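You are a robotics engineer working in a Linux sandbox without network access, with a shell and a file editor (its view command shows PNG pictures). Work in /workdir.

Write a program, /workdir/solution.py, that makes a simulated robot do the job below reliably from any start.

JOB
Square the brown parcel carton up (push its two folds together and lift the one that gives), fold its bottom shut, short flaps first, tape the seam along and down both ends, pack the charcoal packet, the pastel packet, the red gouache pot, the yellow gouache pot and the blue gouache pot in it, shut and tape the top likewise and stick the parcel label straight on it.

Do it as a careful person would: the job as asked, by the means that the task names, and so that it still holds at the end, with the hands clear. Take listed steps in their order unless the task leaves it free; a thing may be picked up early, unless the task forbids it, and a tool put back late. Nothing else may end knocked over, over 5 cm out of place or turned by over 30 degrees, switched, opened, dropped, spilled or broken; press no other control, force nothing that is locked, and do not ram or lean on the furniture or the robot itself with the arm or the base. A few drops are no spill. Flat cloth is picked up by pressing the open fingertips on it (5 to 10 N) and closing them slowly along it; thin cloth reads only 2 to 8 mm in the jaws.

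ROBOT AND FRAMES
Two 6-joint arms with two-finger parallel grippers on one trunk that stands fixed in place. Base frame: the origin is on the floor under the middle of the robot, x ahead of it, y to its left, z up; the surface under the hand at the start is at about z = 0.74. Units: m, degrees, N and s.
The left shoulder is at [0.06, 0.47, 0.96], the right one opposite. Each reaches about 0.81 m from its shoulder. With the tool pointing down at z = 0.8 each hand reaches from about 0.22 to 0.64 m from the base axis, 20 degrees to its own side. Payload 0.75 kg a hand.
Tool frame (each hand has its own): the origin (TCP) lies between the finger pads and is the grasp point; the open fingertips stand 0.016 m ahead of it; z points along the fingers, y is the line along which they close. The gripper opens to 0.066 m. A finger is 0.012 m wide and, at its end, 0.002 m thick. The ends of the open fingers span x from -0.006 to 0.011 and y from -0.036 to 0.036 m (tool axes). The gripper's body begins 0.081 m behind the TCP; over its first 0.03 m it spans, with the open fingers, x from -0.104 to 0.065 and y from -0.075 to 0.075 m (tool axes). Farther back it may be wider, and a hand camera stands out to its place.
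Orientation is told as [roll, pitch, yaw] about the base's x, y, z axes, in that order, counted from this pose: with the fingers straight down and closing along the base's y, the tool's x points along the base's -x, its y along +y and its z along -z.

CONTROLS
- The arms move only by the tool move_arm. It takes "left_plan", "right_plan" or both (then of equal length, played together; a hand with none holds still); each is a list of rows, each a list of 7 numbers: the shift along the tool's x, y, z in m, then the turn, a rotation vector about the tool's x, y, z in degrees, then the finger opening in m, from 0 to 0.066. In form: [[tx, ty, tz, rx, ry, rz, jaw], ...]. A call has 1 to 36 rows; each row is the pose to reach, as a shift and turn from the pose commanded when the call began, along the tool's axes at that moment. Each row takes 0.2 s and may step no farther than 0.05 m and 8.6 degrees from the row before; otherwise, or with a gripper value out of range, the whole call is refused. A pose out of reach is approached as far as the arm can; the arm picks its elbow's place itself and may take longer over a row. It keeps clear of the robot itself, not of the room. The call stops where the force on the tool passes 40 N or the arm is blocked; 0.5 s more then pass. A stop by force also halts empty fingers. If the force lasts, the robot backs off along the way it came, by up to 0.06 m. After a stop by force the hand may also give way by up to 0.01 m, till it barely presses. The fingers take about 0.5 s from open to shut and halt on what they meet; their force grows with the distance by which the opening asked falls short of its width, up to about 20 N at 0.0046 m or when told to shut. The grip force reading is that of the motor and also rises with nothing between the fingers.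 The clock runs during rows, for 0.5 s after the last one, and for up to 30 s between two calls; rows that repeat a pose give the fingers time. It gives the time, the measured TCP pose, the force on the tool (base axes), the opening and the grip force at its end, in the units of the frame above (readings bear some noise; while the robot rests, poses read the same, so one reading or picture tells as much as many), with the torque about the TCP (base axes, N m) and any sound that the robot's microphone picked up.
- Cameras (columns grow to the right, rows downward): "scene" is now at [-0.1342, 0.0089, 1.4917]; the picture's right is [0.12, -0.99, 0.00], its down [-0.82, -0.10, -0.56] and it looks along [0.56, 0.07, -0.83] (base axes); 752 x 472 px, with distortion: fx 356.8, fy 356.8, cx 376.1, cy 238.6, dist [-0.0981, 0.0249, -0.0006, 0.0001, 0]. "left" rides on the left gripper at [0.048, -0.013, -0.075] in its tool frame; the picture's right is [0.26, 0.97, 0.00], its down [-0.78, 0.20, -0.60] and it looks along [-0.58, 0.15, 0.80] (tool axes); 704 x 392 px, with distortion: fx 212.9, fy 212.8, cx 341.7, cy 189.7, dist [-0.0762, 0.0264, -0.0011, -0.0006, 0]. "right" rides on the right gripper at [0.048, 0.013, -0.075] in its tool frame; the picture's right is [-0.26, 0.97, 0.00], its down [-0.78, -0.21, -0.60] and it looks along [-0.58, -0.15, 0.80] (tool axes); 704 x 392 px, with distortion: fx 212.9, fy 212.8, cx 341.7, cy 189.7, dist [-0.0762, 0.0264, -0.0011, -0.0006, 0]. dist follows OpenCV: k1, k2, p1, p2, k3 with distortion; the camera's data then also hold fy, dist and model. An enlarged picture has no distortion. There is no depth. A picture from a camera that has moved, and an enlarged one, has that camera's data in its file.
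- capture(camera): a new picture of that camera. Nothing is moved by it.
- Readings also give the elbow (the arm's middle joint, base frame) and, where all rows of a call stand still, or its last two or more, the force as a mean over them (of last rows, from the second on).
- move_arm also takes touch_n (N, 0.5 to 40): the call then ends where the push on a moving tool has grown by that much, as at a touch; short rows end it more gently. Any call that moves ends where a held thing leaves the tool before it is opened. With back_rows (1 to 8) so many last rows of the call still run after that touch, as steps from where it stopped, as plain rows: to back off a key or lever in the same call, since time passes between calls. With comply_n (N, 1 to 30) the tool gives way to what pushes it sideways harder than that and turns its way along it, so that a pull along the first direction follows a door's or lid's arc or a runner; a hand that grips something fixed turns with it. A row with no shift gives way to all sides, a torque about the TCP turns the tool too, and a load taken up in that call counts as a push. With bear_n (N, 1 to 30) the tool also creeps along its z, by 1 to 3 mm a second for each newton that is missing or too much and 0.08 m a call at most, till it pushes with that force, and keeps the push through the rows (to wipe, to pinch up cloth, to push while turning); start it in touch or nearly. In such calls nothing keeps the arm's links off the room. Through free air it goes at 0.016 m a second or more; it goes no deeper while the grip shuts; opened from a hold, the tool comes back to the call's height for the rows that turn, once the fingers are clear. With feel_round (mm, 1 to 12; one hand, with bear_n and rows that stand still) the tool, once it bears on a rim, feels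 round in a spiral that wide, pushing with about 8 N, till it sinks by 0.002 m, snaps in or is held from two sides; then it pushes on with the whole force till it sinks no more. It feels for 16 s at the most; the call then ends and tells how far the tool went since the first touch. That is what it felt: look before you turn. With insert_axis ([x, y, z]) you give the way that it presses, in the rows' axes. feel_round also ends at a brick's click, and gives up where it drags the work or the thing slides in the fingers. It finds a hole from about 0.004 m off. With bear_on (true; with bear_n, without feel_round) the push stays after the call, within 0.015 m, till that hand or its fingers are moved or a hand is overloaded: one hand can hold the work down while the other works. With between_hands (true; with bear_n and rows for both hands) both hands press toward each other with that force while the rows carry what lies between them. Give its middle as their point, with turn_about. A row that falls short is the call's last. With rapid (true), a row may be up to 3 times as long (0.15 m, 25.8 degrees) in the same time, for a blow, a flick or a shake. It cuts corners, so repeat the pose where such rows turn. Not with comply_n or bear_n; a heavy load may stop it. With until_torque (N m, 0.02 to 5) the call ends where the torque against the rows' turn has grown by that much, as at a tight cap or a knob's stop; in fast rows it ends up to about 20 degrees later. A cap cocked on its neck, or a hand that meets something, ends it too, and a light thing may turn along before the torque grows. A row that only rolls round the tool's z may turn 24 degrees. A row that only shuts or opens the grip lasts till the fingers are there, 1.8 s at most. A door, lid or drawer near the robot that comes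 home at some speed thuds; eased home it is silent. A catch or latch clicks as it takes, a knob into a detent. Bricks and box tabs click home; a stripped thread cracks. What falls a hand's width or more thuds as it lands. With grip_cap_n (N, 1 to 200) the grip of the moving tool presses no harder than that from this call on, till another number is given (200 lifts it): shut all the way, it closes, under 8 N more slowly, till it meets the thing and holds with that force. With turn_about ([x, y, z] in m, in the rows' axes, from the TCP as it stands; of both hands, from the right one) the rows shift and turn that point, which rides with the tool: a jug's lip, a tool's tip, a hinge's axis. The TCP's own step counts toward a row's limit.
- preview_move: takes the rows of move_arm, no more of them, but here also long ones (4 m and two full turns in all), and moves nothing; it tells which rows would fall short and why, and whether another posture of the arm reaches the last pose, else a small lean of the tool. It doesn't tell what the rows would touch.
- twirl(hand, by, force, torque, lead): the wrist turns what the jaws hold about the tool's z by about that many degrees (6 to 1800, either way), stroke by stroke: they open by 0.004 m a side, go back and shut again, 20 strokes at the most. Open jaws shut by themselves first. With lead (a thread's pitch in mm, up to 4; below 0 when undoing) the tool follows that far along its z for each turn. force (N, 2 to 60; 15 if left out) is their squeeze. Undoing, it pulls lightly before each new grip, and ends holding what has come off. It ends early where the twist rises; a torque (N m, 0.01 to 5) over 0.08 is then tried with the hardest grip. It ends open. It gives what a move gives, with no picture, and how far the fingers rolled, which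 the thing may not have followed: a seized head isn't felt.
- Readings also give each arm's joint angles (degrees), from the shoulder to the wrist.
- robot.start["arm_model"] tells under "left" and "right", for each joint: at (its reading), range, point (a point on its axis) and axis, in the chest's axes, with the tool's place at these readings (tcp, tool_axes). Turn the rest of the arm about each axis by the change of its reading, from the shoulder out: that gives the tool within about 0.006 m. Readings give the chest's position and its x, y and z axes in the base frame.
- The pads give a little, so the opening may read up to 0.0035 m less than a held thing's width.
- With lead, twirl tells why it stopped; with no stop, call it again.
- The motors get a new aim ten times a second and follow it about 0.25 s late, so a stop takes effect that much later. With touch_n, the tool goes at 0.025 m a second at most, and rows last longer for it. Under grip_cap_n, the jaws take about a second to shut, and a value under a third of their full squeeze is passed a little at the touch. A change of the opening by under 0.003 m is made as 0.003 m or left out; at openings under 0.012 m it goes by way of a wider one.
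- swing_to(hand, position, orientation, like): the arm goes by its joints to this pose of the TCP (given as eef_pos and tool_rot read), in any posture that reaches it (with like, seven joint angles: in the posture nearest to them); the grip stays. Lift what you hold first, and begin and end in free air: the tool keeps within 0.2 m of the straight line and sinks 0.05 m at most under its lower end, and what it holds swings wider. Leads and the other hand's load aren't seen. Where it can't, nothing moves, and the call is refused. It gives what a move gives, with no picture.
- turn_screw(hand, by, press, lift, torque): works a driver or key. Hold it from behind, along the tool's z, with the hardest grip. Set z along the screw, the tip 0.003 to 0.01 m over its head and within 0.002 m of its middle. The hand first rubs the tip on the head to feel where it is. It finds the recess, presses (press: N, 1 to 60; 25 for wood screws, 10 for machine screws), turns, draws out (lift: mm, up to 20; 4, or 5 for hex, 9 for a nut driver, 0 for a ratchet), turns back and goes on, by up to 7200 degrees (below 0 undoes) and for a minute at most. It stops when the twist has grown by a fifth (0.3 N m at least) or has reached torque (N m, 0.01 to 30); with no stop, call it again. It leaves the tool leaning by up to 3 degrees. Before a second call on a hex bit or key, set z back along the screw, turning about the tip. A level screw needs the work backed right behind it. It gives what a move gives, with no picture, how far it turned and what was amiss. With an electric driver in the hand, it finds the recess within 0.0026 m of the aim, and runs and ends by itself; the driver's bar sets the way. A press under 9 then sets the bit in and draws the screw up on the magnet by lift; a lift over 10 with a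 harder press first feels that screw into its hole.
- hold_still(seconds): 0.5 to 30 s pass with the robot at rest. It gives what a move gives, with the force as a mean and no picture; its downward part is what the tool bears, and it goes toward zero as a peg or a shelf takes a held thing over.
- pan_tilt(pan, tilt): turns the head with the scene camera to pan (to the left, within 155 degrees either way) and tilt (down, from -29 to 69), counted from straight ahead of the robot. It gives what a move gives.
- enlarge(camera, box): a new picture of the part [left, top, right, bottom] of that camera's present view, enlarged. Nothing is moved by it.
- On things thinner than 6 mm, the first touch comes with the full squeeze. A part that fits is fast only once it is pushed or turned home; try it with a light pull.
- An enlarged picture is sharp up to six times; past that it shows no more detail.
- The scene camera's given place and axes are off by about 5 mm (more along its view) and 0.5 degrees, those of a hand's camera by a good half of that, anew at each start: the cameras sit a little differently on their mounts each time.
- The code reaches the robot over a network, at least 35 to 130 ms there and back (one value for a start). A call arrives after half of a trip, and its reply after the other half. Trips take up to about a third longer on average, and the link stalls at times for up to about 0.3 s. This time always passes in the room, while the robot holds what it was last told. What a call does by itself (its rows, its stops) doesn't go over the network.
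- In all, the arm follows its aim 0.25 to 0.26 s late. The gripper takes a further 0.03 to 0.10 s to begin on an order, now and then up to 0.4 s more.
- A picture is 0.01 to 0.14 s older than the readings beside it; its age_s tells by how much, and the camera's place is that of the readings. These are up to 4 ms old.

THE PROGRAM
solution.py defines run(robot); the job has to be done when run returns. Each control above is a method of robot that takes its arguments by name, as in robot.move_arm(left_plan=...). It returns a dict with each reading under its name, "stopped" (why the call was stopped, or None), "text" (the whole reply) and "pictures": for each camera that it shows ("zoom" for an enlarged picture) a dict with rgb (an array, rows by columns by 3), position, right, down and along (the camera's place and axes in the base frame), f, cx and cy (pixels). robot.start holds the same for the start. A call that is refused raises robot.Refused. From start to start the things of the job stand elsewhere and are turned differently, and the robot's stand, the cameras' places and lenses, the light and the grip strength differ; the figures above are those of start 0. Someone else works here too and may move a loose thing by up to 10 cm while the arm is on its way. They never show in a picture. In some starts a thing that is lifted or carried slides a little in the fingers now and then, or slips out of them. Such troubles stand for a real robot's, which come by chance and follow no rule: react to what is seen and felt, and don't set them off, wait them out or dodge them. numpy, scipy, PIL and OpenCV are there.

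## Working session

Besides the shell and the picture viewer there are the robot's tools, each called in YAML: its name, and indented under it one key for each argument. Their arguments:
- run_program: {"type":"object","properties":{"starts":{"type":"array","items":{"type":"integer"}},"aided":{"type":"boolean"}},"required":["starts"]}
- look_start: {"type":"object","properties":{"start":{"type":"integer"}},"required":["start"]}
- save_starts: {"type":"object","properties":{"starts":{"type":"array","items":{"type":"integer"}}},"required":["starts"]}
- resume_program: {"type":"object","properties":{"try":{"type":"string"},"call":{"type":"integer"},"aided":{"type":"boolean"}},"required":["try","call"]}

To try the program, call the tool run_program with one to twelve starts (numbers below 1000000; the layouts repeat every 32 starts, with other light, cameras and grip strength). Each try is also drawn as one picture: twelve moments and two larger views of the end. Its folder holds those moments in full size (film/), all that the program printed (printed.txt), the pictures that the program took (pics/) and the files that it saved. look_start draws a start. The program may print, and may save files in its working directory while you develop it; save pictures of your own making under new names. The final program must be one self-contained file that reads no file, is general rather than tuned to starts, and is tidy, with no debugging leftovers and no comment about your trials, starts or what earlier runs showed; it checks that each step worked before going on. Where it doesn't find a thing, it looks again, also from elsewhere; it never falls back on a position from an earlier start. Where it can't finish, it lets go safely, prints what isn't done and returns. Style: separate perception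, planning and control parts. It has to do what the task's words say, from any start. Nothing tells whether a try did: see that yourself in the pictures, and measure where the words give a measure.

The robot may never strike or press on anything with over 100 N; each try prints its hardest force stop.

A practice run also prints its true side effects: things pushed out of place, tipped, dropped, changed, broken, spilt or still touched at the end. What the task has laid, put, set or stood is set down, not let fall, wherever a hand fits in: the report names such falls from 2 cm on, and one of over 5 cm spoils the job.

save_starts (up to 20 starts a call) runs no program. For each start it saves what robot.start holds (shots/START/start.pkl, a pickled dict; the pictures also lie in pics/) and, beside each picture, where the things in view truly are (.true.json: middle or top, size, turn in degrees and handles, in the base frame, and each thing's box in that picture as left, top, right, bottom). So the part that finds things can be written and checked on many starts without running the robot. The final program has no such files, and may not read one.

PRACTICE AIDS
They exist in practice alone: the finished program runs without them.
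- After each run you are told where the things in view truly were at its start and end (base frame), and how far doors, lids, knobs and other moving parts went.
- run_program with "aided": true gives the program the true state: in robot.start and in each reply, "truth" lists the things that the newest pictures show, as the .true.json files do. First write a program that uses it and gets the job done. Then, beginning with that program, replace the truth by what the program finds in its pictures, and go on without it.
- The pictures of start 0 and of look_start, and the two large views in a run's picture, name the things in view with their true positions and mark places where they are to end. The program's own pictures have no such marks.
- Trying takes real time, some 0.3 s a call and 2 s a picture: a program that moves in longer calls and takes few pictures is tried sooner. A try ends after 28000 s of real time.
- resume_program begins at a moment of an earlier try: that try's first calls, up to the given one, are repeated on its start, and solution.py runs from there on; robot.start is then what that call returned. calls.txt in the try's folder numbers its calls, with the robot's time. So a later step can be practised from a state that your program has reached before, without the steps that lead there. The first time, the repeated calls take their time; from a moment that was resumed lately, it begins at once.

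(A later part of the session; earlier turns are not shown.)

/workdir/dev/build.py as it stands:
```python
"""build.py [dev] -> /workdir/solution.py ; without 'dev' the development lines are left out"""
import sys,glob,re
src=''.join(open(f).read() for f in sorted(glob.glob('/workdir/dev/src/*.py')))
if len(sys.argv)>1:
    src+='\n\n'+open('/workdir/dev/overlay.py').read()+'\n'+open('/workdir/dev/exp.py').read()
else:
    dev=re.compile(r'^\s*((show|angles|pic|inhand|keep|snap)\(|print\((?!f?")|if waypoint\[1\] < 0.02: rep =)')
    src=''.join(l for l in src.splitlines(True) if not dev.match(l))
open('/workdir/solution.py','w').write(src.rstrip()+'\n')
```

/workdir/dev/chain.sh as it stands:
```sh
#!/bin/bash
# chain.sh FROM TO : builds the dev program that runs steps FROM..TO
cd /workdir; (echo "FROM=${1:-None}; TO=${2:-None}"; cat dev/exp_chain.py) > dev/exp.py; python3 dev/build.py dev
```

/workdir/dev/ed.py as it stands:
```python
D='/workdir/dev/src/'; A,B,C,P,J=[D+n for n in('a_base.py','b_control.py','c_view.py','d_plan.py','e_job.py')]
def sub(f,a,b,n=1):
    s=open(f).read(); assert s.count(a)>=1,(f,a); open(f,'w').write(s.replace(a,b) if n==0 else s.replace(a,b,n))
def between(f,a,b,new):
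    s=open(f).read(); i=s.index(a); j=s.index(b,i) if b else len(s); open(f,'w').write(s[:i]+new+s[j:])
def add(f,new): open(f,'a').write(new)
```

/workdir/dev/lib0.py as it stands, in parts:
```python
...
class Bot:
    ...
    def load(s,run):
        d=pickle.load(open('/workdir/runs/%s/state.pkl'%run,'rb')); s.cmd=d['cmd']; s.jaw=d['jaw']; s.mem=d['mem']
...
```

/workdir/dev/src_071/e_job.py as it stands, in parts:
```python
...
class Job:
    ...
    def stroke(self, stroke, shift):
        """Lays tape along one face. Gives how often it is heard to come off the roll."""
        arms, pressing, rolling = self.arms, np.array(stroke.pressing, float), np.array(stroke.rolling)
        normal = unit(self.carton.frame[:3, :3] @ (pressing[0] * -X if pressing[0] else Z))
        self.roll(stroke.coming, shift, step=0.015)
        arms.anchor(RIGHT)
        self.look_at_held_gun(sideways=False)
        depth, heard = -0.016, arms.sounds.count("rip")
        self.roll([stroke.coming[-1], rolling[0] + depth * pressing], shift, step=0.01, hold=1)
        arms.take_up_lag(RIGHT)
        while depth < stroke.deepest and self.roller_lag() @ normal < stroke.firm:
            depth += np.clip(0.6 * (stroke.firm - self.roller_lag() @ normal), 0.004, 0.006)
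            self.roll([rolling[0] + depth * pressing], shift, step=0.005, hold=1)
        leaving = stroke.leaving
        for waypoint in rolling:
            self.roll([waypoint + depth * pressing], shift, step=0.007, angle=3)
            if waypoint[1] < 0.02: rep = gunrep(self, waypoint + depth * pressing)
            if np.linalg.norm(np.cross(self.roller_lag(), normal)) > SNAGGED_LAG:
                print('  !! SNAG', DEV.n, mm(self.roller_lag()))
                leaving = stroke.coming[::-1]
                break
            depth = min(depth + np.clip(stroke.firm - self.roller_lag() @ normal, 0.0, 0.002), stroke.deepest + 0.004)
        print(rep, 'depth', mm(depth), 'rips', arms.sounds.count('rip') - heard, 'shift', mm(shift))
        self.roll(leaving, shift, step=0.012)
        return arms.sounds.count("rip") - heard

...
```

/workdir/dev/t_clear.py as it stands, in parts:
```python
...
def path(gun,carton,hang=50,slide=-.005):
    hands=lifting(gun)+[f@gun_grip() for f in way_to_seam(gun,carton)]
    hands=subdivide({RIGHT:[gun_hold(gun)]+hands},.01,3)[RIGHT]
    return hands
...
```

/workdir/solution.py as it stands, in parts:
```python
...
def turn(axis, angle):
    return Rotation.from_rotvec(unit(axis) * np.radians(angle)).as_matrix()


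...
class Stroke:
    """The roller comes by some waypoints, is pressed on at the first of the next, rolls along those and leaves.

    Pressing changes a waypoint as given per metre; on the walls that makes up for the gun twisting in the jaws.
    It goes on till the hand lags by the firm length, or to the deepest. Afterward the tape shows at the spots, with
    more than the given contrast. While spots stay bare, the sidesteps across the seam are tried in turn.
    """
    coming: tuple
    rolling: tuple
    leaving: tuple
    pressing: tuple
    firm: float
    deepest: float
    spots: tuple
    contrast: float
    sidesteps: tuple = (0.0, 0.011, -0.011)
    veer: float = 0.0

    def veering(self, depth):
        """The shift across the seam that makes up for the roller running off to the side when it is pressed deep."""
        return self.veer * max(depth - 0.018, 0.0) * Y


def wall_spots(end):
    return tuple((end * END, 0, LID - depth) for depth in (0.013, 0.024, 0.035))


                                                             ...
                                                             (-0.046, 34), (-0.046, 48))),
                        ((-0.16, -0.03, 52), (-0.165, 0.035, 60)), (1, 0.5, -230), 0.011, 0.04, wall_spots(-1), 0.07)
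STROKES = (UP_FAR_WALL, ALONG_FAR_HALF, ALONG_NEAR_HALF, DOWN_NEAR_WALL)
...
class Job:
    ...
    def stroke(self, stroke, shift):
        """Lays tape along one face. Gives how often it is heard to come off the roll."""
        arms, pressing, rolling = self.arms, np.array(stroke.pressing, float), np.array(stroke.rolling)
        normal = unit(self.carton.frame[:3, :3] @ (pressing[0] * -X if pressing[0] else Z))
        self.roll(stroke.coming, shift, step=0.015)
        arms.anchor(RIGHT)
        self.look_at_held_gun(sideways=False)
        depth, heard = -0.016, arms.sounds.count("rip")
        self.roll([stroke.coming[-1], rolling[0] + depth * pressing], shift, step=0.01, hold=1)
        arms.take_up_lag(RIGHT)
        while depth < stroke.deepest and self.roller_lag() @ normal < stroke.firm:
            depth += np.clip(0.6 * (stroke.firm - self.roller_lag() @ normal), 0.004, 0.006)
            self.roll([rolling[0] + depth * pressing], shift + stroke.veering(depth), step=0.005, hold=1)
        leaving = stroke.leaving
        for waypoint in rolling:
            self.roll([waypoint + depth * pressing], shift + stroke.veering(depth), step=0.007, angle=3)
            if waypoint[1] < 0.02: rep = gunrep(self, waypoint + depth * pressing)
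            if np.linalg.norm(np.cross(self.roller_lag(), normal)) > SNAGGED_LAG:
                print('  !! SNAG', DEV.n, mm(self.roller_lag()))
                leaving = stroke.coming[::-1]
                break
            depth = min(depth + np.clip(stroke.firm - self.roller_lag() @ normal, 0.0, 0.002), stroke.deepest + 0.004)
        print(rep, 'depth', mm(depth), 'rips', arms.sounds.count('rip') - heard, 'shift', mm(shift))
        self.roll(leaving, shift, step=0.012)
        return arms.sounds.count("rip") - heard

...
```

```bash
cd /workdir/dev; python3 - <<'EOF'
from rep2 import *
import re
R=pickle.load(open('/tmp/recs.pkl','rb'))
runs=sorted({r['run'] for r in R if r['run'][0]<82})
out=[]
for run in runs:
    txt=open('/workdir/runs/%03d_start%d/out.txt'%run).read(); S=[r for r in R if r['run']==run]; gf=np.median([r['gf'] for r in S])
    res={'n':[], 'f':[]}
    for m in re.finditer(r'^(\d+) (-?\d+) (-?\d+) \d+ >.*rips (\d+) shift \[ *(-?\d+) +(-?\d+) +(-?\d+)\]',txt,re.M):
        e,x,h,rips,sy=int(m[1]),int(m[2]),int(m[3]),int(m[4]),int(m[6])
        P=[r for r in S if e-9<=r['n']<=e and .12<abs(r['p'][0])<.15 and r['p'][2]<-.004 and abs(r['lag'][0])>.007]
        if len(P)>2: res['n' if P[0]['p'][0]<0 else 'f'].append('%s%d%s'%('T' if P[0]['top'] else '',np.median([r['p'][1] for r in P])*1e3-sy,'*' if rips>1 else ''))
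    out.append((gf,run,res))
for gf,run,res in sorted(out,key=lambda o:o[0]): print('%.0f'%gf,run,'N',' '.join(res['n'][:14]),'| F',' '.join(res['f'][:8]))
EOF
```

```text
20 (70, 73) N -13* T-13 | F -6* T-15 T-9*
20 (81, 21) N -24 -39 -35 -25 -17* -16 -26 -11* T-35 T9 T-33 T-17 T-18 T-30 | F -32 -39 -25* T-18 T-6*
20 (67, 6) N -14 T-1* | F -8* T-1 T-18 T-10*
20 (67, 0) N -2* T1* | F 6* T-2 T-4*
20 (69, 36) N -23 -34 -14* T5* | F -8* T-11*
21 (68, 32) N -15* T-7* | F -8* T-6*
22 (68, 44) N -12 T-12* T2* | F -3* T-10*
23 (67, 5) N -17 T-17 T-12* | F 2* T-4*
23 (71, 74) N T-5* | F T-32 T-1*
24 (70, 74) N -15 T-16 | F -15 -2* T-27 T-37
24 (68, 42) N -18 T-8* | F -7* T-4*
24 (69, 74) N -10* T-5* | F -10 -2* T-25 T-20 T-23 T-18* T-3*
25 (70, 70) N -6* T-2* | F 0* T-5*
26 (67, 10) N -12 T1* | F -3 -4 1* T-3*
26 (67, 14) N -1* T-2* | F 0* T-1*
27 (69, 34) N -10 T-4* | F -2* T-4*
27 (70, 47) N -20 T-5* | F 0* T0*
28 (69, 33) N -5 T-4* | F 1* T-1*
28 (69, 37) N -34 -14* T-7 T-7* | F -4* T-5*
29 (70, 46) N -8* T-4* | F 5* T0*
29 (69, 46) N -6* T-7* | F 9* T-2*
30 (70, 39) N -3* T-9* | F 3* T-5*
30 (69, 40) N -1* | F 1*
31 (68, 1) N -1* T-6* | F 6* T-2*
31 (70, 67) N -6* T-4* | F 3* T0*
31 (69, 39) N -12* | F 0*
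31 (68, 43) N -9* | F 15*
31 (69, 43) N -9* T-2* | F 15* T3*
31 (81, 18) N -8* T-8 T-9 T-10 | F 3* T0*
32 (67, 1) N -4 | F 4* T71
32 (70, 76) N 2* T-5* | F -2* T-1*
32 (81, 17) N -5* T2* | F 0* T-2*
32 (67, 4) N 6* T3* | F 9* T-1*
32 (68, 15) N -9 T-7* | F 0* T-5*
32 (70, 40) N 6* T6* | F -5* T-1*
32 (70, 64) N 8* T-1* | F 3* T-1*
33 (68, 40) N  | F 
33 (67, 2) N 5* T0* | F 2* T0*
33 (67, 7) N -3* T-6* | F 1* T-3*
33 (67, 13) N -6* T-6* | F 3* T-1*
33 (69, 45) N 0* T-6* | F 0* T-2*
33 (68, 35) N -5* T0* | F -2* T-5*
33 (68, 38) N -17 T-4* | F 0* T-1*
33 (68, 41) N -17* T2* | F 0* T0*
```

```bash
cd /workdir; python3 - <<'EOF'
import sys; sys.path.insert(0,'/workdir/dev')
from ed import *
sub(P,'''    sidesteps: tuple = (0.0, 0.011, -0.011)
    veer: float = 0.0

    def veering(self, depth):
        """The shift across the seam that makes up for the roller running off to the side when it is pressed deep."""
        return self.veer * max(depth - 0.018, 0.0) * Y
''','''    sidesteps: tuple = (0.0, 0.011, -0.011)
''')
sub(J,'shift + stroke.veering(depth), step=0.005','shift, step=0.005')
sub(J,'shift + stroke.veering(depth), step=0.007','shift, step=0.007')
sub(P,'''                        ((-0.16, -0.03, 52), (-0.165, 0.035, 60)), (1, 0.5, -230), 0.011, 0.04, wall_spots(-1), 0.07)''',
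'''                        ((-0.16, -0.03, 52), (-0.165, 0.035, 60)), (1, 0.5, -230), 0.011, 0.04, wall_spots(-1), 0.07,
                        (0.007, 0.019, 0.031, -0.004))''')
sub(P,'''more than the given contrast. While spots stay bare, the sidesteps across the seam are tried in turn.''',
'''more than the given contrast. While spots stay bare, the sidesteps across the seam are tried in turn; on the walls
    they are mostly to the left, since the twisting gun runs off to the right.''')
EOF
dev/chain.sh; cd dev; LAB='.38 -.44' LY=-7 python3 dry.py '!|TROUBLE|Error|ERROR' | grep -v 'SNAG\|q3min 49\|apart\|body z\|glides' | tail; cd ..; python3 dev/build.py; python3 -m pyflakes solution.py 2>&1 | head; wc solution.py; awk 'length>130' solution.py | wc -l; grep -n "DEV\|print(\|show(\|tru(" solution.py
```

```text
   ! right over deck z 0.840 in put_gun_down:2388 arms.follow({RIGHT: lowering}, step=0.012)
   ! right over deck z 0.840 in grip:480 self.move({}, jaws=jaws, hold=3 if force is None else 7, **o
   ! right over deck z 0.840 in let_go_of_gun:1936 self.arms.follow({RIGHT: raised(self.arms.wanted(RIGHT), np.
 t 1167
python3.13: No module named pyflakes
  2427  13216 115440 solution.py
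3
2425:            print(f"Stopped because {trouble}. Not done: {', '.join(name for name, _ in steps[index:])}.")
2427:    print("The parcel is packed, taped and labelled.")
```

```bash
cd /workdir; python3 - <<'EOF'
import ast,re
src=open('solution.py').read(); t=ast.parse(src)
names=[n.name for n in ast.walk(t) if isinstance(n,(ast.FunctionDef,ast.ClassDef))]
for n in t.body:
    if isinstance(n,ast.Assign):
        for tg in n.targets: names+=[x.id for x in ast.walk(tg) if isinstance(x,ast.Name)]
    if isinstance(n,(ast.Import,ast.ImportFrom)): names+=[a.asname or a.name for a in n.names]
print([n for n in set(names) if len(re.findall(r'\b'+re.escape(n)+r'\b',src))<2])
EOF
cp solution.py dev/final_085.py; cp -r dev/src dev/src_085
```

```text
['run']
```

run_program:
  starts: [26,27,28,29,30,31,49,50,53,55]

```text
start 26: the program ran to its end; ended at 1338 s after 624 calls; force stops 0; side effects: none; picture: runs/085_start26/film.png
truly, at the start (base frame, m): brown parcel carton middle [0.401, 0.141, 0.742], turned -98.0 degrees; charcoal packet middle [0.539, 0.373, 0.76], turned -94.0 degrees; brown parcel carton inside top [0.357, 0.148, 0.828], turned -98.0 degrees; pastel packet middle [0.454, 0.379, 0.759], turned -94.0 degrees; red gouache pot middle [0.286, 0.346, 0.774], turned -94.0 degrees; yellow gouache pot middle [0.293, 0.436, 0.774], turned -94.0 degrees; blue gouache pot middle [0.364, 0.385, 0.774], turned -94.0 degrees; parcel label middle [0.428, -0.404, 0.815], turned -99.0 degrees; brown parcel carton back wall middle [0.377, -0.027, 0.752], turned to 178.0 degrees (shut 90.0, open 0.0); brown parcel carton back bottom flap middle [0.284, -0.013, 0.752], turned to 0.0 degrees (shut 90.0, open 0.0); brown parcel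 carton back top flap middle [0.47, -0.04, 0.752], turned to 0.0 degrees (shut 90.0, open 0.0); brown parcel carton front bottom flap middle [0.308, 0.155, 0.742], turned to 0.0 degrees (shut 90.0, open 0.0); brown parcel carton left wall middle [0.406, 0.176, 0.749], turned to 2.0 degrees (shut 90.0, open 0.0); brown parcel carton left bottom flap middle [0.317, 0.189, 0.749], turned to 0.0 degrees (shut 90.0, open 0.0); parcel goods board middle [0.414, 0.382, 0.744], turned -94.0 degrees; brown parcel carton front top flap middle [0.494, 0.128, 0.742], turned to 0.0 degrees (shut 90.0, open 0.0)
truly, at the end (base frame, m): brown parcel carton middle [0.428, -0.001, 0.792], turned -106.0 degrees; charcoal packet middle [0.361, 0.068, 0.759], turned 164.0 degrees; brown parcel carton inside top [0.345, 0.023, 0.748], turned -106.0 degrees; pastel packet middle [0.335, -0.035, 0.758], turned 166.0 degrees; red gouache pot middle [0.397, 0.002, 0.769], turned -109.0 degrees; yellow gouache pot middle [0.297, 0.033, 0.77], turned -110.0 degrees; blue gouache pot middle [0.345, 0.017, 0.769], turned -110.0 degrees; parcel label middle [0.387, 0.005, 0.845], turned -15.0 degrees; parcel goods board middle [0.414, 0.382, 0.744], turned -94.0 degrees; brown parcel carton left top flap middle [0.366, 0.097, 0.839], turned to 89.9 degrees (shut 90.0, open 0.0); brown parcel carton left wall middle [0.378, 0.139, 0.792], turned to 89.0 degrees (shut 90.0, open 0.0); brown parcel carton right top flap middle [0.322, -0.054, 0.839], turned to 89.9 degrees (shut 90.0, open 0.0); red tape gun middle [0.417, -0.253, 0.769], turned 1.0 degrees; brown parcel carton right wall middle [0.311, -0.096, 0.792], turned to 89.0 degrees (shut 90.0, open 0.0); label feeder middle [0.454,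 -0.408, 0.777], turned -100.0 degrees; brown parcel carton back top flap middle [0.302, 0.032, 0.843], turned to 90.0 degrees (shut 90.0, open 0.0)
truly, parts that move: brown parcel carton back wall turns from 90 (shut) to 0 (open) degrees: 178 at the start, 45 to 178 on the way, 91 at the end; brown parcel carton back bottom flap turns from 90 (shut) to 0 (open) degrees: 0 at the start, 0 to 90.4 on the way, 90 at the end; brown parcel carton back top flap turns from 90 (shut) to 0 (open) degrees: 0 at the start, -54.4 to 90.3 on the way, 90 at the end; brown parcel carton front bottom flap turns from 90 (shut) to 0 (open) degrees: 0 at the start, 0 to 90.4 on the way, 90 at the end; brown parcel carton left wall turns from 90 (shut) to 0 (open) degrees: 2 at the start, 2 to 135 on the way, 89 at the end; brown parcel carton left bottom flap turns from 90 (shut) to 0 (open) degrees: 0 at the start, -8.8 to 153.3 on the way, 89.7 at the end; brown parcel carton front top flap turns from 90 (shut) to 0 (open) degrees: 0 at the start, -57.5 to 90.3 on the way, 90.2 at the end; brown parcel carton left top flap turns from 90 (shut) to 0 (open) degrees: 0 at the start, -8.3 to 141.4 on the way, 89.9 at the end
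The parcel is packed, taped and labelled.

start 27: the program ran to its end; ended at 1539 s after 768 calls; force stops 0; side effects: none; picture: runs/085_start27/film.png
truly, at the start (base frame, m): brown parcel carton middle [0.313, 0.1, 0.742], turned -82.0 degrees; charcoal packet middle [0.225, 0.354, 0.76], turned 85.0 degrees; brown parcel carton inside top [0.269, 0.094, 0.828], turned -82.0 degrees; pastel packet middle [0.31, 0.346, 0.759], turned 85.0 degrees; red gouache pot middle [0.479, 0.375, 0.774], turned 85.0 degrees; yellow gouache pot middle [0.47, 0.285, 0.774], turned 85.0 degrees; blue gouache pot middle [0.4, 0.337, 0.774], turned 85.0 degrees; parcel label middle [0.379, -0.474, 0.815], turned -95.0 degrees; brown parcel carton back wall middle [0.336, -0.068, 0.752], turned to 178.0 degrees (shut 90.0, open 0.0); brown parcel carton back top flap middle [0.429, -0.055, 0.752], turned to 0.0 degrees (shut 90.0, open 0.0); brown parcel carton front top flap middle [0.406, 0.113, 0.742], turned to 0.0 degrees (shut 90.0, open 0.0); brown parcel carton left wall middle [0.308, 0.135, 0.749], turned to 2.0 degrees (shut 90.0, open 0.0); brown parcel carton left top flap middle [0.397, 0.147, 0.749], turned to 0.0 degrees (shut 90.0, open 0.0); brown parcel carton back bottom flap middle [0.243, -0.081, 0.752], turned to 0.0 degrees (shut 90.0, open 0.0); brown parcel carton front bottom flap middle [0.22, 0.088, 0.742], turned to 0.0 degrees (shut 90.0, open 0.0); brown parcel carton left bottom flap middle [0.219, 0.123, 0.749], turned to 0.0 degrees (shut 90.0, open 0.0)
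truly, at the end (base frame, m): brown parcel carton middle [0.447, 0.035, 0.794], turned -99.0 degrees; charcoal packet middle [0.226, 0.353, 0.76], turned 85.0 degrees; brown parcel carton inside top [0.362, 0.048, 0.748], turned -99.0 degrees; pastel packet middle [0.311, 0.346, 0.759], turned 85.0 degrees; red gouache pot middle [0.479, 0.375, 0.774], turned 85.0 degrees; yellow gouache pot middle [0.48, 0.282, 0.774], turned 83.0 degrees; blue gouache pot middle [0.4, 0.337, 0.774], turned 85.0 degrees; parcel label middle [0.379, -0.474, 0.815], turned -95.0 degrees; label feeder middle [0.405, -0.476, 0.777], turned -95.0 degrees; red tape gun middle [0.35, -0.304, 0.769], turned -3.0 degrees; parcel goods board middle [0.351, 0.342, 0.744], turned 85.0 degrees; brown parcel carton left top flap middle [0.379, 0.166, 0.883], turned to -1.1 degrees (shut 90.0, open 0.0); brown parcel carton right top flap middle [0.342, -0.076, 0.883], turned to -0.8 degrees (shut 90.0, open 0.0); brown parcel carton left wall middle [0.38, 0.165, 0.793], turned to 87.8 degrees (shut 90.0, open 0.0); carton leaflet middle [0.713, -0.317, 0.873], turned -99.0 degrees; small canvas middle [0.63, 0.72, 0.869], turned -3.0 degrees
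truly, parts that move: brown parcel carton back wall turns from 90 (shut) to 0 (open) degrees: 178 at the start, 45 to 178 on the way, 92.2 at the end; brown parcel carton back top flap turns from 90 (shut) to 0 (open) degrees: 0 at the start, -58 to 5 on the way, -27.1 at the end; brown parcel carton front top flap turns from 90 (shut) to 0 (open) degrees: 0 at the start, -58.6 to 1.9 on the way, -27.7 at the end; brown parcel carton left wall turns from 90 (shut) to 0 (open) degrees: 2 at the start, 2 to 135 on the way, 87.8 at the end; brown parcel carton left top flap turns from 90 (shut) to 0 (open) degrees: 0 at the start, -8 to 1.1 on the way, -1.1 at the end; brown parcel carton back bottom flap turns from 90 (shut) to 0 (open) degrees: 0 at the start, 0 to 90.3 on the way, 90.2 at the end; brown parcel carton front bottom flap turns from 90 (shut) to 0 (open) degrees: 0 at the start, 0 to 90.4 on the way, 89.6 at the end; brown parcel carton left bottom flap turns from 90 (shut) to 0 (open) degrees: 0 at the start, -8.2 to 155 on the way, 90.2 at the end
Stopped because the charcoal packet does not stay put. Not done: packing the charcoal packet, packing the pastel packet, packing the red gouache pot, packing the yellow gouache pot, packing the blue gouache pot, shutting and taping the top, putting the tape gun back, sticking the label on, pressing the label down.

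start 28: the program ran to its end; ended at 949 s after 499 calls; force stops 13, the hardest at 62 N; side effects: none; picture: runs/085_start28/film.png
truly, at the start (base frame, m): brown parcel carton middle [0.429, 0.134, 0.742], turned -99.0 degrees; charcoal packet middle [0.348, 0.574, 0.76], turned -1.0 degrees; brown parcel carton inside top [0.385, 0.141, 0.828], turned -99.0 degrees; pastel packet middle [0.347, 0.489, 0.759], turned -1.0 degrees; red gouache pot middle [0.389, 0.323, 0.774], turned -1.0 degrees; yellow gouache pot middle [0.299, 0.324, 0.774], turned -1.0 degrees; blue gouache pot middle [0.345, 0.399, 0.774], turned -1.0 degrees; parcel label middle [0.42, -0.432, 0.815], turned -84.0 degrees; brown parcel carton back bottom flap middle [0.31, -0.019, 0.752], turned to 0.0 degrees (shut 90.0, open 0.0); brown parcel carton back wall middle [0.402, -0.034, 0.752], turned to 178.0 degrees (shut 90.0, open 0.0); brown parcel carton front bottom flap middle [0.337, 0.149, 0.742], turned to 0.0 degrees (shut 90.0, open 0.0); parcel goods board middle [0.346, 0.449, 0.744], turned -1.0 degrees; brown parcel carton left bottom flap middle [0.346, 0.183, 0.749], turned to 0.0 degrees (shut 90.0, open 0.0); brown parcel carton left wall middle [0.435, 0.168, 0.749], turned to 2.0 degrees (shut 90.0, open 0.0); brown parcel carton back top flap middle [0.495, -0.049, 0.752], turned to 0.0 degrees (shut 90.0, open 0.0); brown parcel carton front top flap middle [0.522, 0.119, 0.742], turned to 0.0 degrees (shut 90.0, open 0.0)
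truly, at the end (base frame, m): brown parcel carton middle [0.442, 0.043, 0.792], turned -100.0 degrees; charcoal packet middle [0.348, 0.574, 0.76], turned -1.0 degrees; brown parcel carton inside top [0.356, 0.058, 0.748], turned -100.0 degrees; pastel packet middle [0.347, 0.489, 0.759], turned -1.0 degrees; red gouache pot middle [0.389, 0.323, 0.774], turned -1.0 degrees; yellow gouache pot middle [0.299, 0.324, 0.774], turned -1.0 degrees; blue gouache pot middle [0.345, 0.399, 0.774], turned -1.0 degrees; parcel label middle [0.42, -0.432, 0.815], turned -84.0 degrees; label feeder middle [0.446, -0.429, 0.777], turned -84.0 degrees; red tape gun middle [0.352, -0.301, 0.769], turned 9.0 degrees; brown parcel carton left top flap middle [0.377, 0.175, 0.882], turned to -0.6 degrees (shut 90.0, open 0.0); parcel goods board middle [0.346, 0.449, 0.744], turned -1.0 degrees; brown parcel carton right top flap middle [0.335, -0.066, 0.882], turned to -1.1 degrees (shut 90.0, open 0.0); brown parcel carton left wall middle [0.377, 0.174, 0.792], turned to 87.8 degrees (shut 90.0, open 0.0)
truly, parts that move: brown parcel carton back bottom flap turns from 90 (shut) to 0 (open) degrees: 0 at the start, 0 to 90.4 on the way, 90.3 at the end; brown parcel carton back wall turns from 90 (shut) to 0 (open) degrees: 178 at the start, 45 to 178 on the way, 92.2 at the end; brown parcel carton front bottom flap turns from 90 (shut) to 0 (open) degrees: 0 at the start, 0 to 90.4 on the way, 90.2 at the end; brown parcel carton left bottom flap turns from 90 (shut) to 0 (open) degrees: 0 at the start, -8.9 to 155.2 on the way, 90.4 at the end; brown parcel carton left wall turns from 90 (shut) to 0 (open) degrees: 2 at the start, 2 to 135 on the way, 87.8 at the end; brown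 parcel carton back top flap turns from 90 (shut) to 0 (open) degrees: 0 at the start, -56.3 to 4.4 on the way, -26 at the end; brown parcel carton front top flap turns from 90 (shut) to 0 (open) degrees: 0 at the start, -57.8 to 2.1 on the way, -26.8 at the end; brown parcel carton left top flap turns from 90 (shut) to 0 (open) degrees: 0 at the start, -8.4 to 1.6 on the way, -0.6 at the end
Stopped because a finger has come down on the charcoal packet. Not done: packing the charcoal packet, packing the pastel packet, packing the red gouache pot, packing the yellow gouache pot, packing the blue gouache pot, shutting and taping the top, putting the tape gun back, sticking the label on, pressing the label down.

start 29: the program ran to its end; ended at 1963 s after 1001 calls; force stops 0; side effects: none; picture: runs/085_start29/film.png
truly, at the start (base frame, m): brown parcel carton middle [0.286, 0.144, 0.742], turned -90.0 degrees; charcoal packet middle [0.483, 0.368, 0.76], turned -90.0 degrees; brown parcel carton inside top [0.241, 0.144, 0.828], turned -90.0 degrees; pastel packet middle [0.398, 0.368, 0.759], turned -90.0 degrees; red gouache pot middle [0.233, 0.323, 0.774], turned -90.0 degrees; yellow gouache pot middle [0.233, 0.413, 0.774], turned -90.0 degrees; blue gouache pot middle [0.308, 0.368, 0.774], turned -90.0 degrees; parcel label middle [0.44, -0.468, 0.815], turned -98.0 degrees; brown parcel carton back top flap middle [0.379, -0.027, 0.752], turned to 0.0 degrees (shut 90.0, open 0.0); brown parcel carton back wall middle [0.285, -0.026, 0.752], turned to 178.0 degrees (shut 90.0, open 0.0); brown parcel carton front top flap middle [0.38, 0.143, 0.742], turned to 0.0 degrees (shut 90.0, open 0.0); brown parcel carton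 back bottom flap middle [0.191, -0.026, 0.752], turned to 0.0 degrees (shut 90.0, open 0.0); brown parcel carton left top flap middle [0.376, 0.178, 0.749], turned to 0.0 degrees (shut 90.0, open 0.0); brown parcel carton left wall middle [0.286, 0.179, 0.749], turned to 2.0 degrees (shut 90.0, open 0.0); parcel goods board middle [0.358, 0.368, 0.744], turned -90.0 degrees; brown parcel carton front bottom flap middle [0.192, 0.144, 0.742], turned to 0.0 degrees (shut 90.0, open 0.0)
truly, at the end (base frame, m): brown parcel carton middle [0.434, -0.004, 0.792], turned -106.0 degrees; charcoal packet middle [0.363, 0.075, 0.759], turned -15.0 degrees; brown parcel carton inside top [0.35, 0.019, 0.748], turned -106.0 degrees; pastel packet middle [0.342, -0.039, 0.758], turned 164.0 degrees; red gouache pot middle [0.404, 0.0, 0.769], turned 30.0 degrees; yellow gouache pot middle [0.305, 0.032, 0.769], turned -105.0 degrees; blue gouache pot middle [0.354, 0.017, 0.769], turned -106.0 degrees; parcel label middle [0.383, -0.002, 0.845], turned -15.0 degrees; parcel goods board middle [0.358, 0.368, 0.744], turned -90.0 degrees; brown parcel carton left top flap middle [0.372, 0.094, 0.839], turned to 90.0 degrees (shut 90.0, open 0.0); red tape gun middle [0.359, -0.313, 0.769], turned 6.0 degrees; brown parcel carton left wall middle [0.383, 0.136, 0.792], turned to 89.1 degrees (shut 90.0, open 0.0); brown parcel carton right top flap middle [0.328, -0.057, 0.839], turned to 90.0 degrees (shut 90.0, open 0.0); brown parcel carton right wall middle [0.317, -0.099, 0.792], turned to 89.1 degrees (shut 90.0, open 0.0); label feeder middle [0.466, -0.471, 0.777], turned -98.0 degrees
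truly, parts that move: brown parcel carton back top flap turns from 90 (shut) to 0 (open) degrees: 0 at the start, -56.9 to 90.3 on the way, 89.2 at the end; brown parcel carton back wall turns from 90 (shut) to 0 (open) degrees: 178 at the start, 45 to 178 on the way, 90.9 at the end; brown parcel carton front top flap turns from 90 (shut) to 0 (open) degrees: 0 at the start, -57.6 to 90.3 on the way, 90.2 at the end; brown parcel carton back bottom flap turns from 90 (shut) to 0 (open) degrees: 0 at the start, 0 to 90.4 on the way, 90 at the end; brown parcel carton left top flap turns from 90 (shut) to 0 (open) degrees: 0 at the start, -8.5 to 141.6 on the way, 90 at the end; brown parcel carton left wall turns from 90 (shut) to 0 (open) degrees: 2 at the start, 2 to 135 on the way, 89.1 at the end; brown parcel carton front bottom flap turns from 90 (shut) to 0 (open) degrees: 0 at the start, 0 to 90.4 on the way, 90 at the end; brown parcel carton left bottom flap turns from 90 (shut) to 0 (open) degrees: 0 at the start, -9 to 157 on the way, 89.7 at the end
The parcel is packed, taped and labelled.

start 30: the program ran to its end; ended at 1342 s after 622 calls; force stops 0; side effects: none; picture: runs/085_start30/film.png
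truly, at the start (base frame, m): brown parcel carton middle [0.414, 0.091, 0.742], turned -95.0 degrees; charcoal packet middle [0.289, 0.341, 0.76], turned 107.0 degrees; brown parcel carton inside top [0.369, 0.095, 0.828], turned -95.0 degrees; pastel packet middle [0.37, 0.365, 0.759], turned 107.0 degrees; red gouache pot middle [0.516, 0.455, 0.774], turned 107.0 degrees; yellow gouache pot middle [0.541, 0.369, 0.774], turned 107.0 degrees; blue gouache pot middle [0.456, 0.391, 0.774], turned 107.0 degrees; parcel label middle [0.502, -0.455, 0.815], turned -120.0 degrees; brown parcel carton back bottom flap middle [0.305, -0.07, 0.752], turned to 0.0 degrees (shut 90.0, open 0.0); brown parcel carton back wall middle [0.398, -0.078, 0.752], turned to 178.0 degrees (shut 90.0, open 0.0); brown parcel carton back top flap middle [0.492, -0.087, 0.752], turned to 0.0 degrees (shut 90.0, open 0.0); parcel goods board middle [0.409, 0.376, 0.744], turned 107.0 degrees; brown parcel carton front bottom flap middle [0.32, 0.099, 0.742], turned to 0.0 degrees (shut 90.0, open 0.0); brown parcel carton left bottom flap middle [0.327, 0.134, 0.749], turned to 0.0 degrees (shut 90.0, open 0.0); brown parcel carton left wall middle [0.417, 0.126, 0.749], turned to 2.0 degrees (shut 90.0, open 0.0); brown parcel carton front top flap middle [0.507, 0.083, 0.742], turned to 0.0 degrees (shut 90.0, open 0.0)
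truly, at the end (base frame, m): brown parcel carton middle [0.432, 0.0, 0.792], turned -105.0 degrees; charcoal packet middle [0.361, 0.075, 0.759], turned 166.0 degrees; brown parcel carton inside top [0.348, 0.023, 0.748], turned -105.0 degrees; pastel packet middle [0.341, -0.028, 0.758], turned 164.0 degrees; red gouache pot middle [0.404, 0.01, 0.769], turned 91.0 degrees; yellow gouache pot middle [0.303, 0.036, 0.77], turned 92.0 degrees; blue gouache pot middle [0.354, 0.02, 0.769], turned 91.0 degrees; parcel label middle [0.382, 0.002, 0.845], turned -14.0 degrees; parcel goods board middle [0.408, 0.376, 0.744], turned 107.0 degrees; brown parcel carton left top flap middle [0.369, 0.097, 0.839], turned to 89.9 degrees (shut 90.0, open 0.0); brown parcel carton left wall middle [0.38, 0.139, 0.792], turned to 88.9 degrees (shut 90.0, open 0.0); brown parcel carton right top flap middle [0.326, -0.054, 0.839], turned to 89.9 degrees (shut 90.0, open 0.0); red tape gun middle [0.396, -0.282, 0.769], turned -1.0 degrees; brown parcel carton right wall middle [0.315, -0.096, 0.792], turned to 88.9 degrees (shut 90.0, open 0.0); brown parcel carton front top flap middle [0.39, 0.012, 0.843], turned to 90.2 degrees (shut 90.0, open 0.0)
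truly, parts that move: brown parcel carton back bottom flap turns from 90 (shut) to 0 (open) degrees: 0 at the start, 0 to 90.3 on the way, 90 at the end; brown parcel carton back wall turns from 90 (shut) to 0 (open) degrees: 178 at the start, 45 to 178 on the way, 91.1 at the end; brown parcel carton back top flap turns from 90 (shut) to 0 (open) degrees: 0 at the start, -55.8 to 90.3 on the way, 90 at the end; brown parcel carton front bottom flap turns from 90 (shut) to 0 (open) degrees: 0 at the start, 0 to 90.4 on the way, 90 at the end; brown parcel carton left bottom flap turns from 90 (shut) to 0 (open) degrees: 0 at the start, -8.7 to 157.4 on the way, 89.7 at the end; brown parcel carton left wall turns from 90 (shut) to 0 (open) degrees: 2 at the start, 2 to 135 on the way, 88.9 at the end; brown parcel carton front top flap turns from 90 (shut) to 0 (open) degrees: 0 at the start, -58.9 to 90.3 on the way, 90.2 at the end; brown parcel carton left top flap turns from 90 (shut) to 0 (open) degrees: 0 at the start, -7.9 to 141.6 on the way, 89.9 at the end
The parcel is packed, taped and labelled.

start 31: the program ran to its end; ended at 1372 s after 630 calls; force stops 0; side effects: none; picture: runs/085_start31/film.png
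truly, at the start (base frame, m): brown parcel carton middle [0.326, 0.089, 0.742], turned -76.0 degrees; charcoal packet middle [0.515, 0.329, 0.76], turned -94.0 degrees; brown parcel carton inside top [0.283, 0.078, 0.828], turned -76.0 degrees; pastel packet middle [0.431, 0.335, 0.759], turned -94.0 degrees; red gouache pot middle [0.263, 0.301, 0.774], turned -94.0 degrees; yellow gouache pot middle [0.269, 0.391, 0.774], turned -94.0 degrees; blue gouache pot middle [0.341, 0.341, 0.774], turned -94.0 degrees; parcel label middle [0.381, -0.449, 0.815], turned -88.0 degrees; parcel goods board middle [0.391, 0.338, 0.744], turned -94.0 degrees; brown parcel carton back bottom flap middle [0.277, -0.099, 0.752], turned to 0.0 degrees (shut 90.0, open 0.0); brown parcel carton back wall middle [0.368, -0.076, 0.752], turned to 178.0 degrees (shut 90.0, open 0.0); brown parcel carton front bottom flap middle [0.235, 0.065, 0.742], turned to 0.0 degrees (shut 90.0, open 0.0); brown parcel carton left bottom flap middle [0.23, 0.1, 0.749], turned to 0.0 degrees (shut 90.0, open 0.0); brown parcel carton left wall middle [0.317, 0.123, 0.749], turned to 2.0 degrees (shut 90.0, open 0.0); brown parcel carton left top flap middle [0.404, 0.145, 0.749], turned to 0.0 degrees (shut 90.0, open 0.0); brown parcel carton back top flap middle [0.459, -0.052, 0.752], turned to 0.0 degrees (shut 90.0, open 0.0)
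truly, at the end (base frame, m): brown parcel carton middle [0.432, -0.006, 0.792], turned -106.0 degrees; charcoal packet middle [0.362, 0.069, 0.759], turned 164.0 degrees; brown parcel carton inside top [0.348, 0.018, 0.748], turned -106.0 degrees; pastel packet middle [0.339, -0.033, 0.758], turned 164.0 degrees; red gouache pot middle [0.403, 0.001, 0.769], turned 1.0 degrees; yellow gouache pot middle [0.3, 0.031, 0.77], turned -109.0 degrees; blue gouache pot middle [0.352, 0.018, 0.769], turned -109.0 degrees; parcel label middle [0.386, -0.005, 0.845], turned -16.0 degrees; parcel goods board middle [0.391, 0.338, 0.744], turned -94.0 degrees; brown parcel carton left top flap middle [0.37, 0.092, 0.839], turned to 89.9 degrees (shut 90.0, open 0.0); red tape gun middle [0.351, -0.282, 0.769], turned -5.0 degrees; brown parcel carton left wall middle [0.381, 0.134, 0.792], turned to 88.9 degrees (shut 90.0, open 0.0); brown parcel carton right top flap middle [0.325, -0.059, 0.839], turned to 89.9 degrees (shut 90.0, open 0.0); brown parcel carton right wall middle [0.314, -0.101, 0.792], turned to 88.9 degrees (shut 90.0, open 0.0); label feeder middle [0.407, -0.448, 0.777], turned -88.0 degrees; brown parcel carton front top flap middle [0.39, 0.006, 0.843], turned to 90.2 degrees (shut 90.0, open 0.0)
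truly, parts that move: brown parcel carton back bottom flap turns from 90 (shut) to 0 (open) degrees: 0 at the start, 0 to 90.4 on the way, 90 at the end; brown parcel carton back wall turns from 90 (shut) to 0 (open) degrees: 178 at the start, 45 to 178 on the way, 91.1 at the end; brown parcel carton front bottom flap turns from 90 (shut) to 0 (open) degrees: 0 at the start, 0 to 90.4 on the way, 90 at the end; brown parcel carton left bottom flap turns from 90 (shut) to 0 (open) degrees: 0 at the start, -8.7 to 156.5 on the way, 89.7 at the end; brown parcel carton left wall turns from 90 (shut) to 0 (open) degrees: 2 at the start, 2 to 135 on the way, 88.9 at the end; brown parcel carton left top flap turns from 90 (shut) to 0 (open) degrees: 0 at the start, -8.1 to 141.6 on the way, 89.9 at the end; brown parcel carton back top flap turns from 90 (shut) to 0 (open) degrees: 0 at the start, -56.2 to 90.3 on the way, 90 at the end; brown parcel carton front top flap turns from 90 (shut) to 0 (open) degrees: 0 at the start, -57.4 to 90.3 on the way, 90.2 at the end
The parcel is packed, taped and labelled.

start 49: the program ran to its end; ended at 1387 s after 647 calls; force stops 0; side effects: none; picture: runs/085_start49/film.png
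truly, at the start (base frame, m): brown parcel carton middle [0.39, 0.138, 0.742], turned -90.0 degrees; charcoal packet middle [0.534, 0.362, 0.76], turned -114.0 degrees; brown parcel carton inside top [0.345, 0.138, 0.828], turned -90.0 degrees; pastel packet middle [0.457, 0.397, 0.759], turned -114.0 degrees; red gouache pot middle [0.288, 0.424, 0.774], turned -114.0 degrees; yellow gouache pot middle [0.325, 0.506, 0.774], turned -114.0 degrees; blue gouache pot middle [0.375, 0.434, 0.774], turned -114.0 degrees; parcel label middle [0.434, -0.412, 0.815], turned -90.0 degrees; brown parcel carton back wall middle [0.39, -0.032, 0.752], turned to 178.0 degrees (shut 90.0, open 0.0); brown parcel carton back bottom flap middle [0.296, -0.032, 0.752], turned to 0.0 degrees (shut 90.0, open 0.0); brown parcel carton back top flap middle [0.484, -0.032, 0.752], turned to 0.0 degrees (shut 90.0, open 0.0); brown parcel carton front bottom flap middle [0.296, 0.138, 0.742], turned to 0.0 degrees (shut 90.0, open 0.0); brown parcel carton left wall middle [0.39, 0.173, 0.749], turned to 2.0 degrees (shut 90.0, open 0.0); parcel goods board middle [0.42, 0.414, 0.744], turned -114.0 degrees; brown parcel carton left bottom flap middle [0.3, 0.173, 0.749], turned to 0.0 degrees (shut 90.0, open 0.0); brown parcel carton front top flap middle [0.484, 0.138, 0.742], turned to 0.0 degrees (shut 90.0, open 0.0)
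truly, at the end (base frame, m): brown parcel carton middle [0.436, -0.006, 0.792], turned -106.0 degrees; charcoal packet middle [0.37, 0.068, 0.759], turned 165.0 degrees; brown parcel carton inside top [0.352, 0.018, 0.748], turned -106.0 degrees; pastel packet middle [0.342, -0.038, 0.758], turned 164.0 degrees; red gouache pot middle [0.407, -0.001, 0.769], turned -31.0 degrees; yellow gouache pot middle [0.3, 0.033, 0.77], turned -130.0 degrees; blue gouache pot middle [0.351, 0.015, 0.769], turned -132.0 degrees; parcel label middle [0.392, -0.003, 0.845], turned -15.0 degrees; parcel goods board middle [0.42, 0.414, 0.744], turned -114.0 degrees; brown parcel carton left top flap middle [0.375, 0.092, 0.839], turned to 90.0 degrees (shut 90.0, open 0.0); brown parcel carton left wall middle [0.386, 0.134, 0.792], turned to 89.0 degrees (shut 90.0, open 0.0); brown parcel carton right top flap middle [0.329, -0.058, 0.839], turned to 90.0 degrees (shut 90.0, open 0.0); red tape gun middle [0.407, -0.256, 0.769], turned 0.0 degrees; brown parcel carton right wall middle [0.318, -0.1, 0.792], turned to 89.0 degrees (shut 90.0, open 0.0); label feeder middle [0.46, -0.412, 0.777], turned -90.0 degrees; brown parcel carton back top flap middle [0.31, 0.028, 0.843], turned to 90.0 degrees (shut 90.0, open 0.0)
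truly, parts that move: brown parcel carton back wall turns from 90 (shut) to 0 (open) degrees: 178 at the start, 45 to 178 on the way, 91 at the end; brown parcel carton back bottom flap turns from 90 (shut) to 0 (open) degrees: 0 at the start, 0 to 90.3 on the way, 90 at the end; brown parcel carton back top flap turns from 90 (shut) to 0 (open) degrees: 0 at the start, -53.9 to 90.3 on the way, 90 at the end; brown parcel carton front bottom flap turns from 90 (shut) to 0 (open) degrees: 0 at the start, 0 to 90.3 on the way, 90 at the end; brown parcel carton left wall turns from 90 (shut) to 0 (open) degrees: 2 at the start, 2 to 135 on the way, 89 at the end; brown parcel carton left bottom flap turns from 90 (shut) to 0 (open) degrees: 0 at the start, -8.6 to 152.7 on the way, 89.7 at the end; brown parcel carton front top flap turns from 90 (shut) to 0 (open) degrees: 0 at the start, -58.6 to 90.3 on the way, 90.2 at the end; brown parcel carton left top flap turns from 90 (shut) to 0 (open) degrees: 0 at the start, -8.7 to 141.6 on the way, 90 at the end
The parcel is packed, taped and labelled.

start 50: the program ran to its end; ended at 1652 s after 820 calls; force stops 0; side effects: none; picture: runs/085_start50/film.png
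truly, at the start (base frame, m): brown parcel carton middle [0.325, 0.094, 0.742], turned -79.0 degrees; charcoal packet middle [0.241, 0.369, 0.76], turned 81.0 degrees; brown parcel carton inside top [0.281, 0.086, 0.828], turned -79.0 degrees; pastel packet middle [0.325, 0.356, 0.759], turned 81.0 degrees; red gouache pot middle [0.495, 0.375, 0.774], turned 81.0 degrees; yellow gouache pot middle [0.481, 0.286, 0.774], turned 81.0 degrees; blue gouache pot middle [0.414, 0.342, 0.774], turned 81.0 degrees; parcel label middle [0.439, -0.48, 0.815], turned -73.0 degrees; brown parcel carton back wall middle [0.356, -0.073, 0.752], turned to 178.0 degrees (shut 90.0, open 0.0); brown parcel carton back top flap middle [0.449, -0.056, 0.752], turned to 0.0 degrees (shut 90.0, open 0.0); brown parcel carton back bottom flap middle [0.264, -0.091, 0.752], turned to 0.0 degrees (shut 90.0, open 0.0); brown parcel carton left wall middle [0.318, 0.128, 0.749], turned to 2.0 degrees (shut 90.0, open 0.0); brown parcel carton front top flap middle [0.417, 0.111, 0.742], turned to 0.0 degrees (shut 90.0, open 0.0); brown parcel carton front bottom flap middle [0.233, 0.076, 0.742], turned to 0.0 degrees (shut 90.0, open 0.0); brown parcel carton left top flap middle [0.407, 0.145, 0.749], turned to 0.0 degrees (shut 90.0, open 0.0); brown parcel carton left bottom flap middle [0.23, 0.112, 0.749], turned to 0.0 degrees (shut 90.0, open 0.0)
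truly, at the end (base frame, m): brown parcel carton middle [0.433, -0.004, 0.792], turned -106.0 degrees; charcoal packet middle [0.366, 0.068, 0.759], turned -20.0 degrees; brown parcel carton inside top [0.35, 0.019, 0.748], turned -106.0 degrees; pastel packet middle [0.338, -0.035, 0.758], turned -17.0 degrees; red gouache pot middle [0.403, -0.002, 0.769], turned 66.0 degrees; yellow gouache pot middle [0.301, 0.032, 0.769], turned 66.0 degrees; blue gouache pot middle [0.352, 0.013, 0.769], turned 63.0 degrees; parcel label middle [0.388, -0.002, 0.845], turned -15.0 degrees; parcel goods board middle [0.365, 0.35, 0.744], turned 81.0 degrees; brown parcel carton left top flap middle [0.371, 0.094, 0.839], turned to 90.0 degrees (shut 90.0, open 0.0); brown parcel carton left wall middle [0.382, 0.136, 0.792], turned to 89.1 degrees (shut 90.0, open 0.0); red tape gun middle [0.367, -0.283, 0.769], turned -4.0 degrees; brown parcel carton right top flap middle [0.327, -0.057, 0.839], turned to 90.0 degrees (shut 90.0, open 0.0); brown parcel carton right wall middle [0.316, -0.099, 0.792], turned to 89.1 degrees (shut 90.0, open 0.0); label feeder middle [0.464, -0.473, 0.777], turned -74.0 degrees; brown parcel carton back top flap middle [0.307, 0.029, 0.843], turned to 89.5 degrees (shut 90.0, open 0.0)
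truly, parts that move: brown parcel carton back wall turns from 90 (shut) to 0 (open) degrees: 178 at the start, 45 to 178 on the way, 90.9 at the end; brown parcel carton back top flap turns from 90 (shut) to 0 (open) degrees: 0 at the start, -55.5 to 90.3 on the way, 89.5 at the end; brown parcel carton back bottom flap turns from 90 (shut) to 0 (open) degrees: 0 at the start, 0 to 90.4 on the way, 90 at the end; brown parcel carton left wall turns from 90 (shut) to 0 (open) degrees: 2 at the start, 2 to 135 on the way, 89.1 at the end; brown parcel carton front top flap turns from 90 (shut) to 0 (open) degrees: 0 at the start, -56.8 to 90.3 on the way, 90.2 at the end; brown parcel carton front bottom flap turns from 90 (shut) to 0 (open) degrees: 0 at the start, 0 to 90.5 on the way, 90 at the end; brown parcel carton left top flap turns from 90 (shut) to 0 (open) degrees: 0 at the start, -9.4 to 141.6 on the way, 90 at the end; brown parcel carton left bottom flap turns from 90 (shut) to 0 (open) degrees: 0 at the start, -9.6 to 157.6 on the way, 89.7 at the end
The parcel is packed, taped and labelled.

start 53: the program ran to its end; ended at 1348 s after 624 calls; force stops 0; side effects: none; picture: runs/085_start53/film.png
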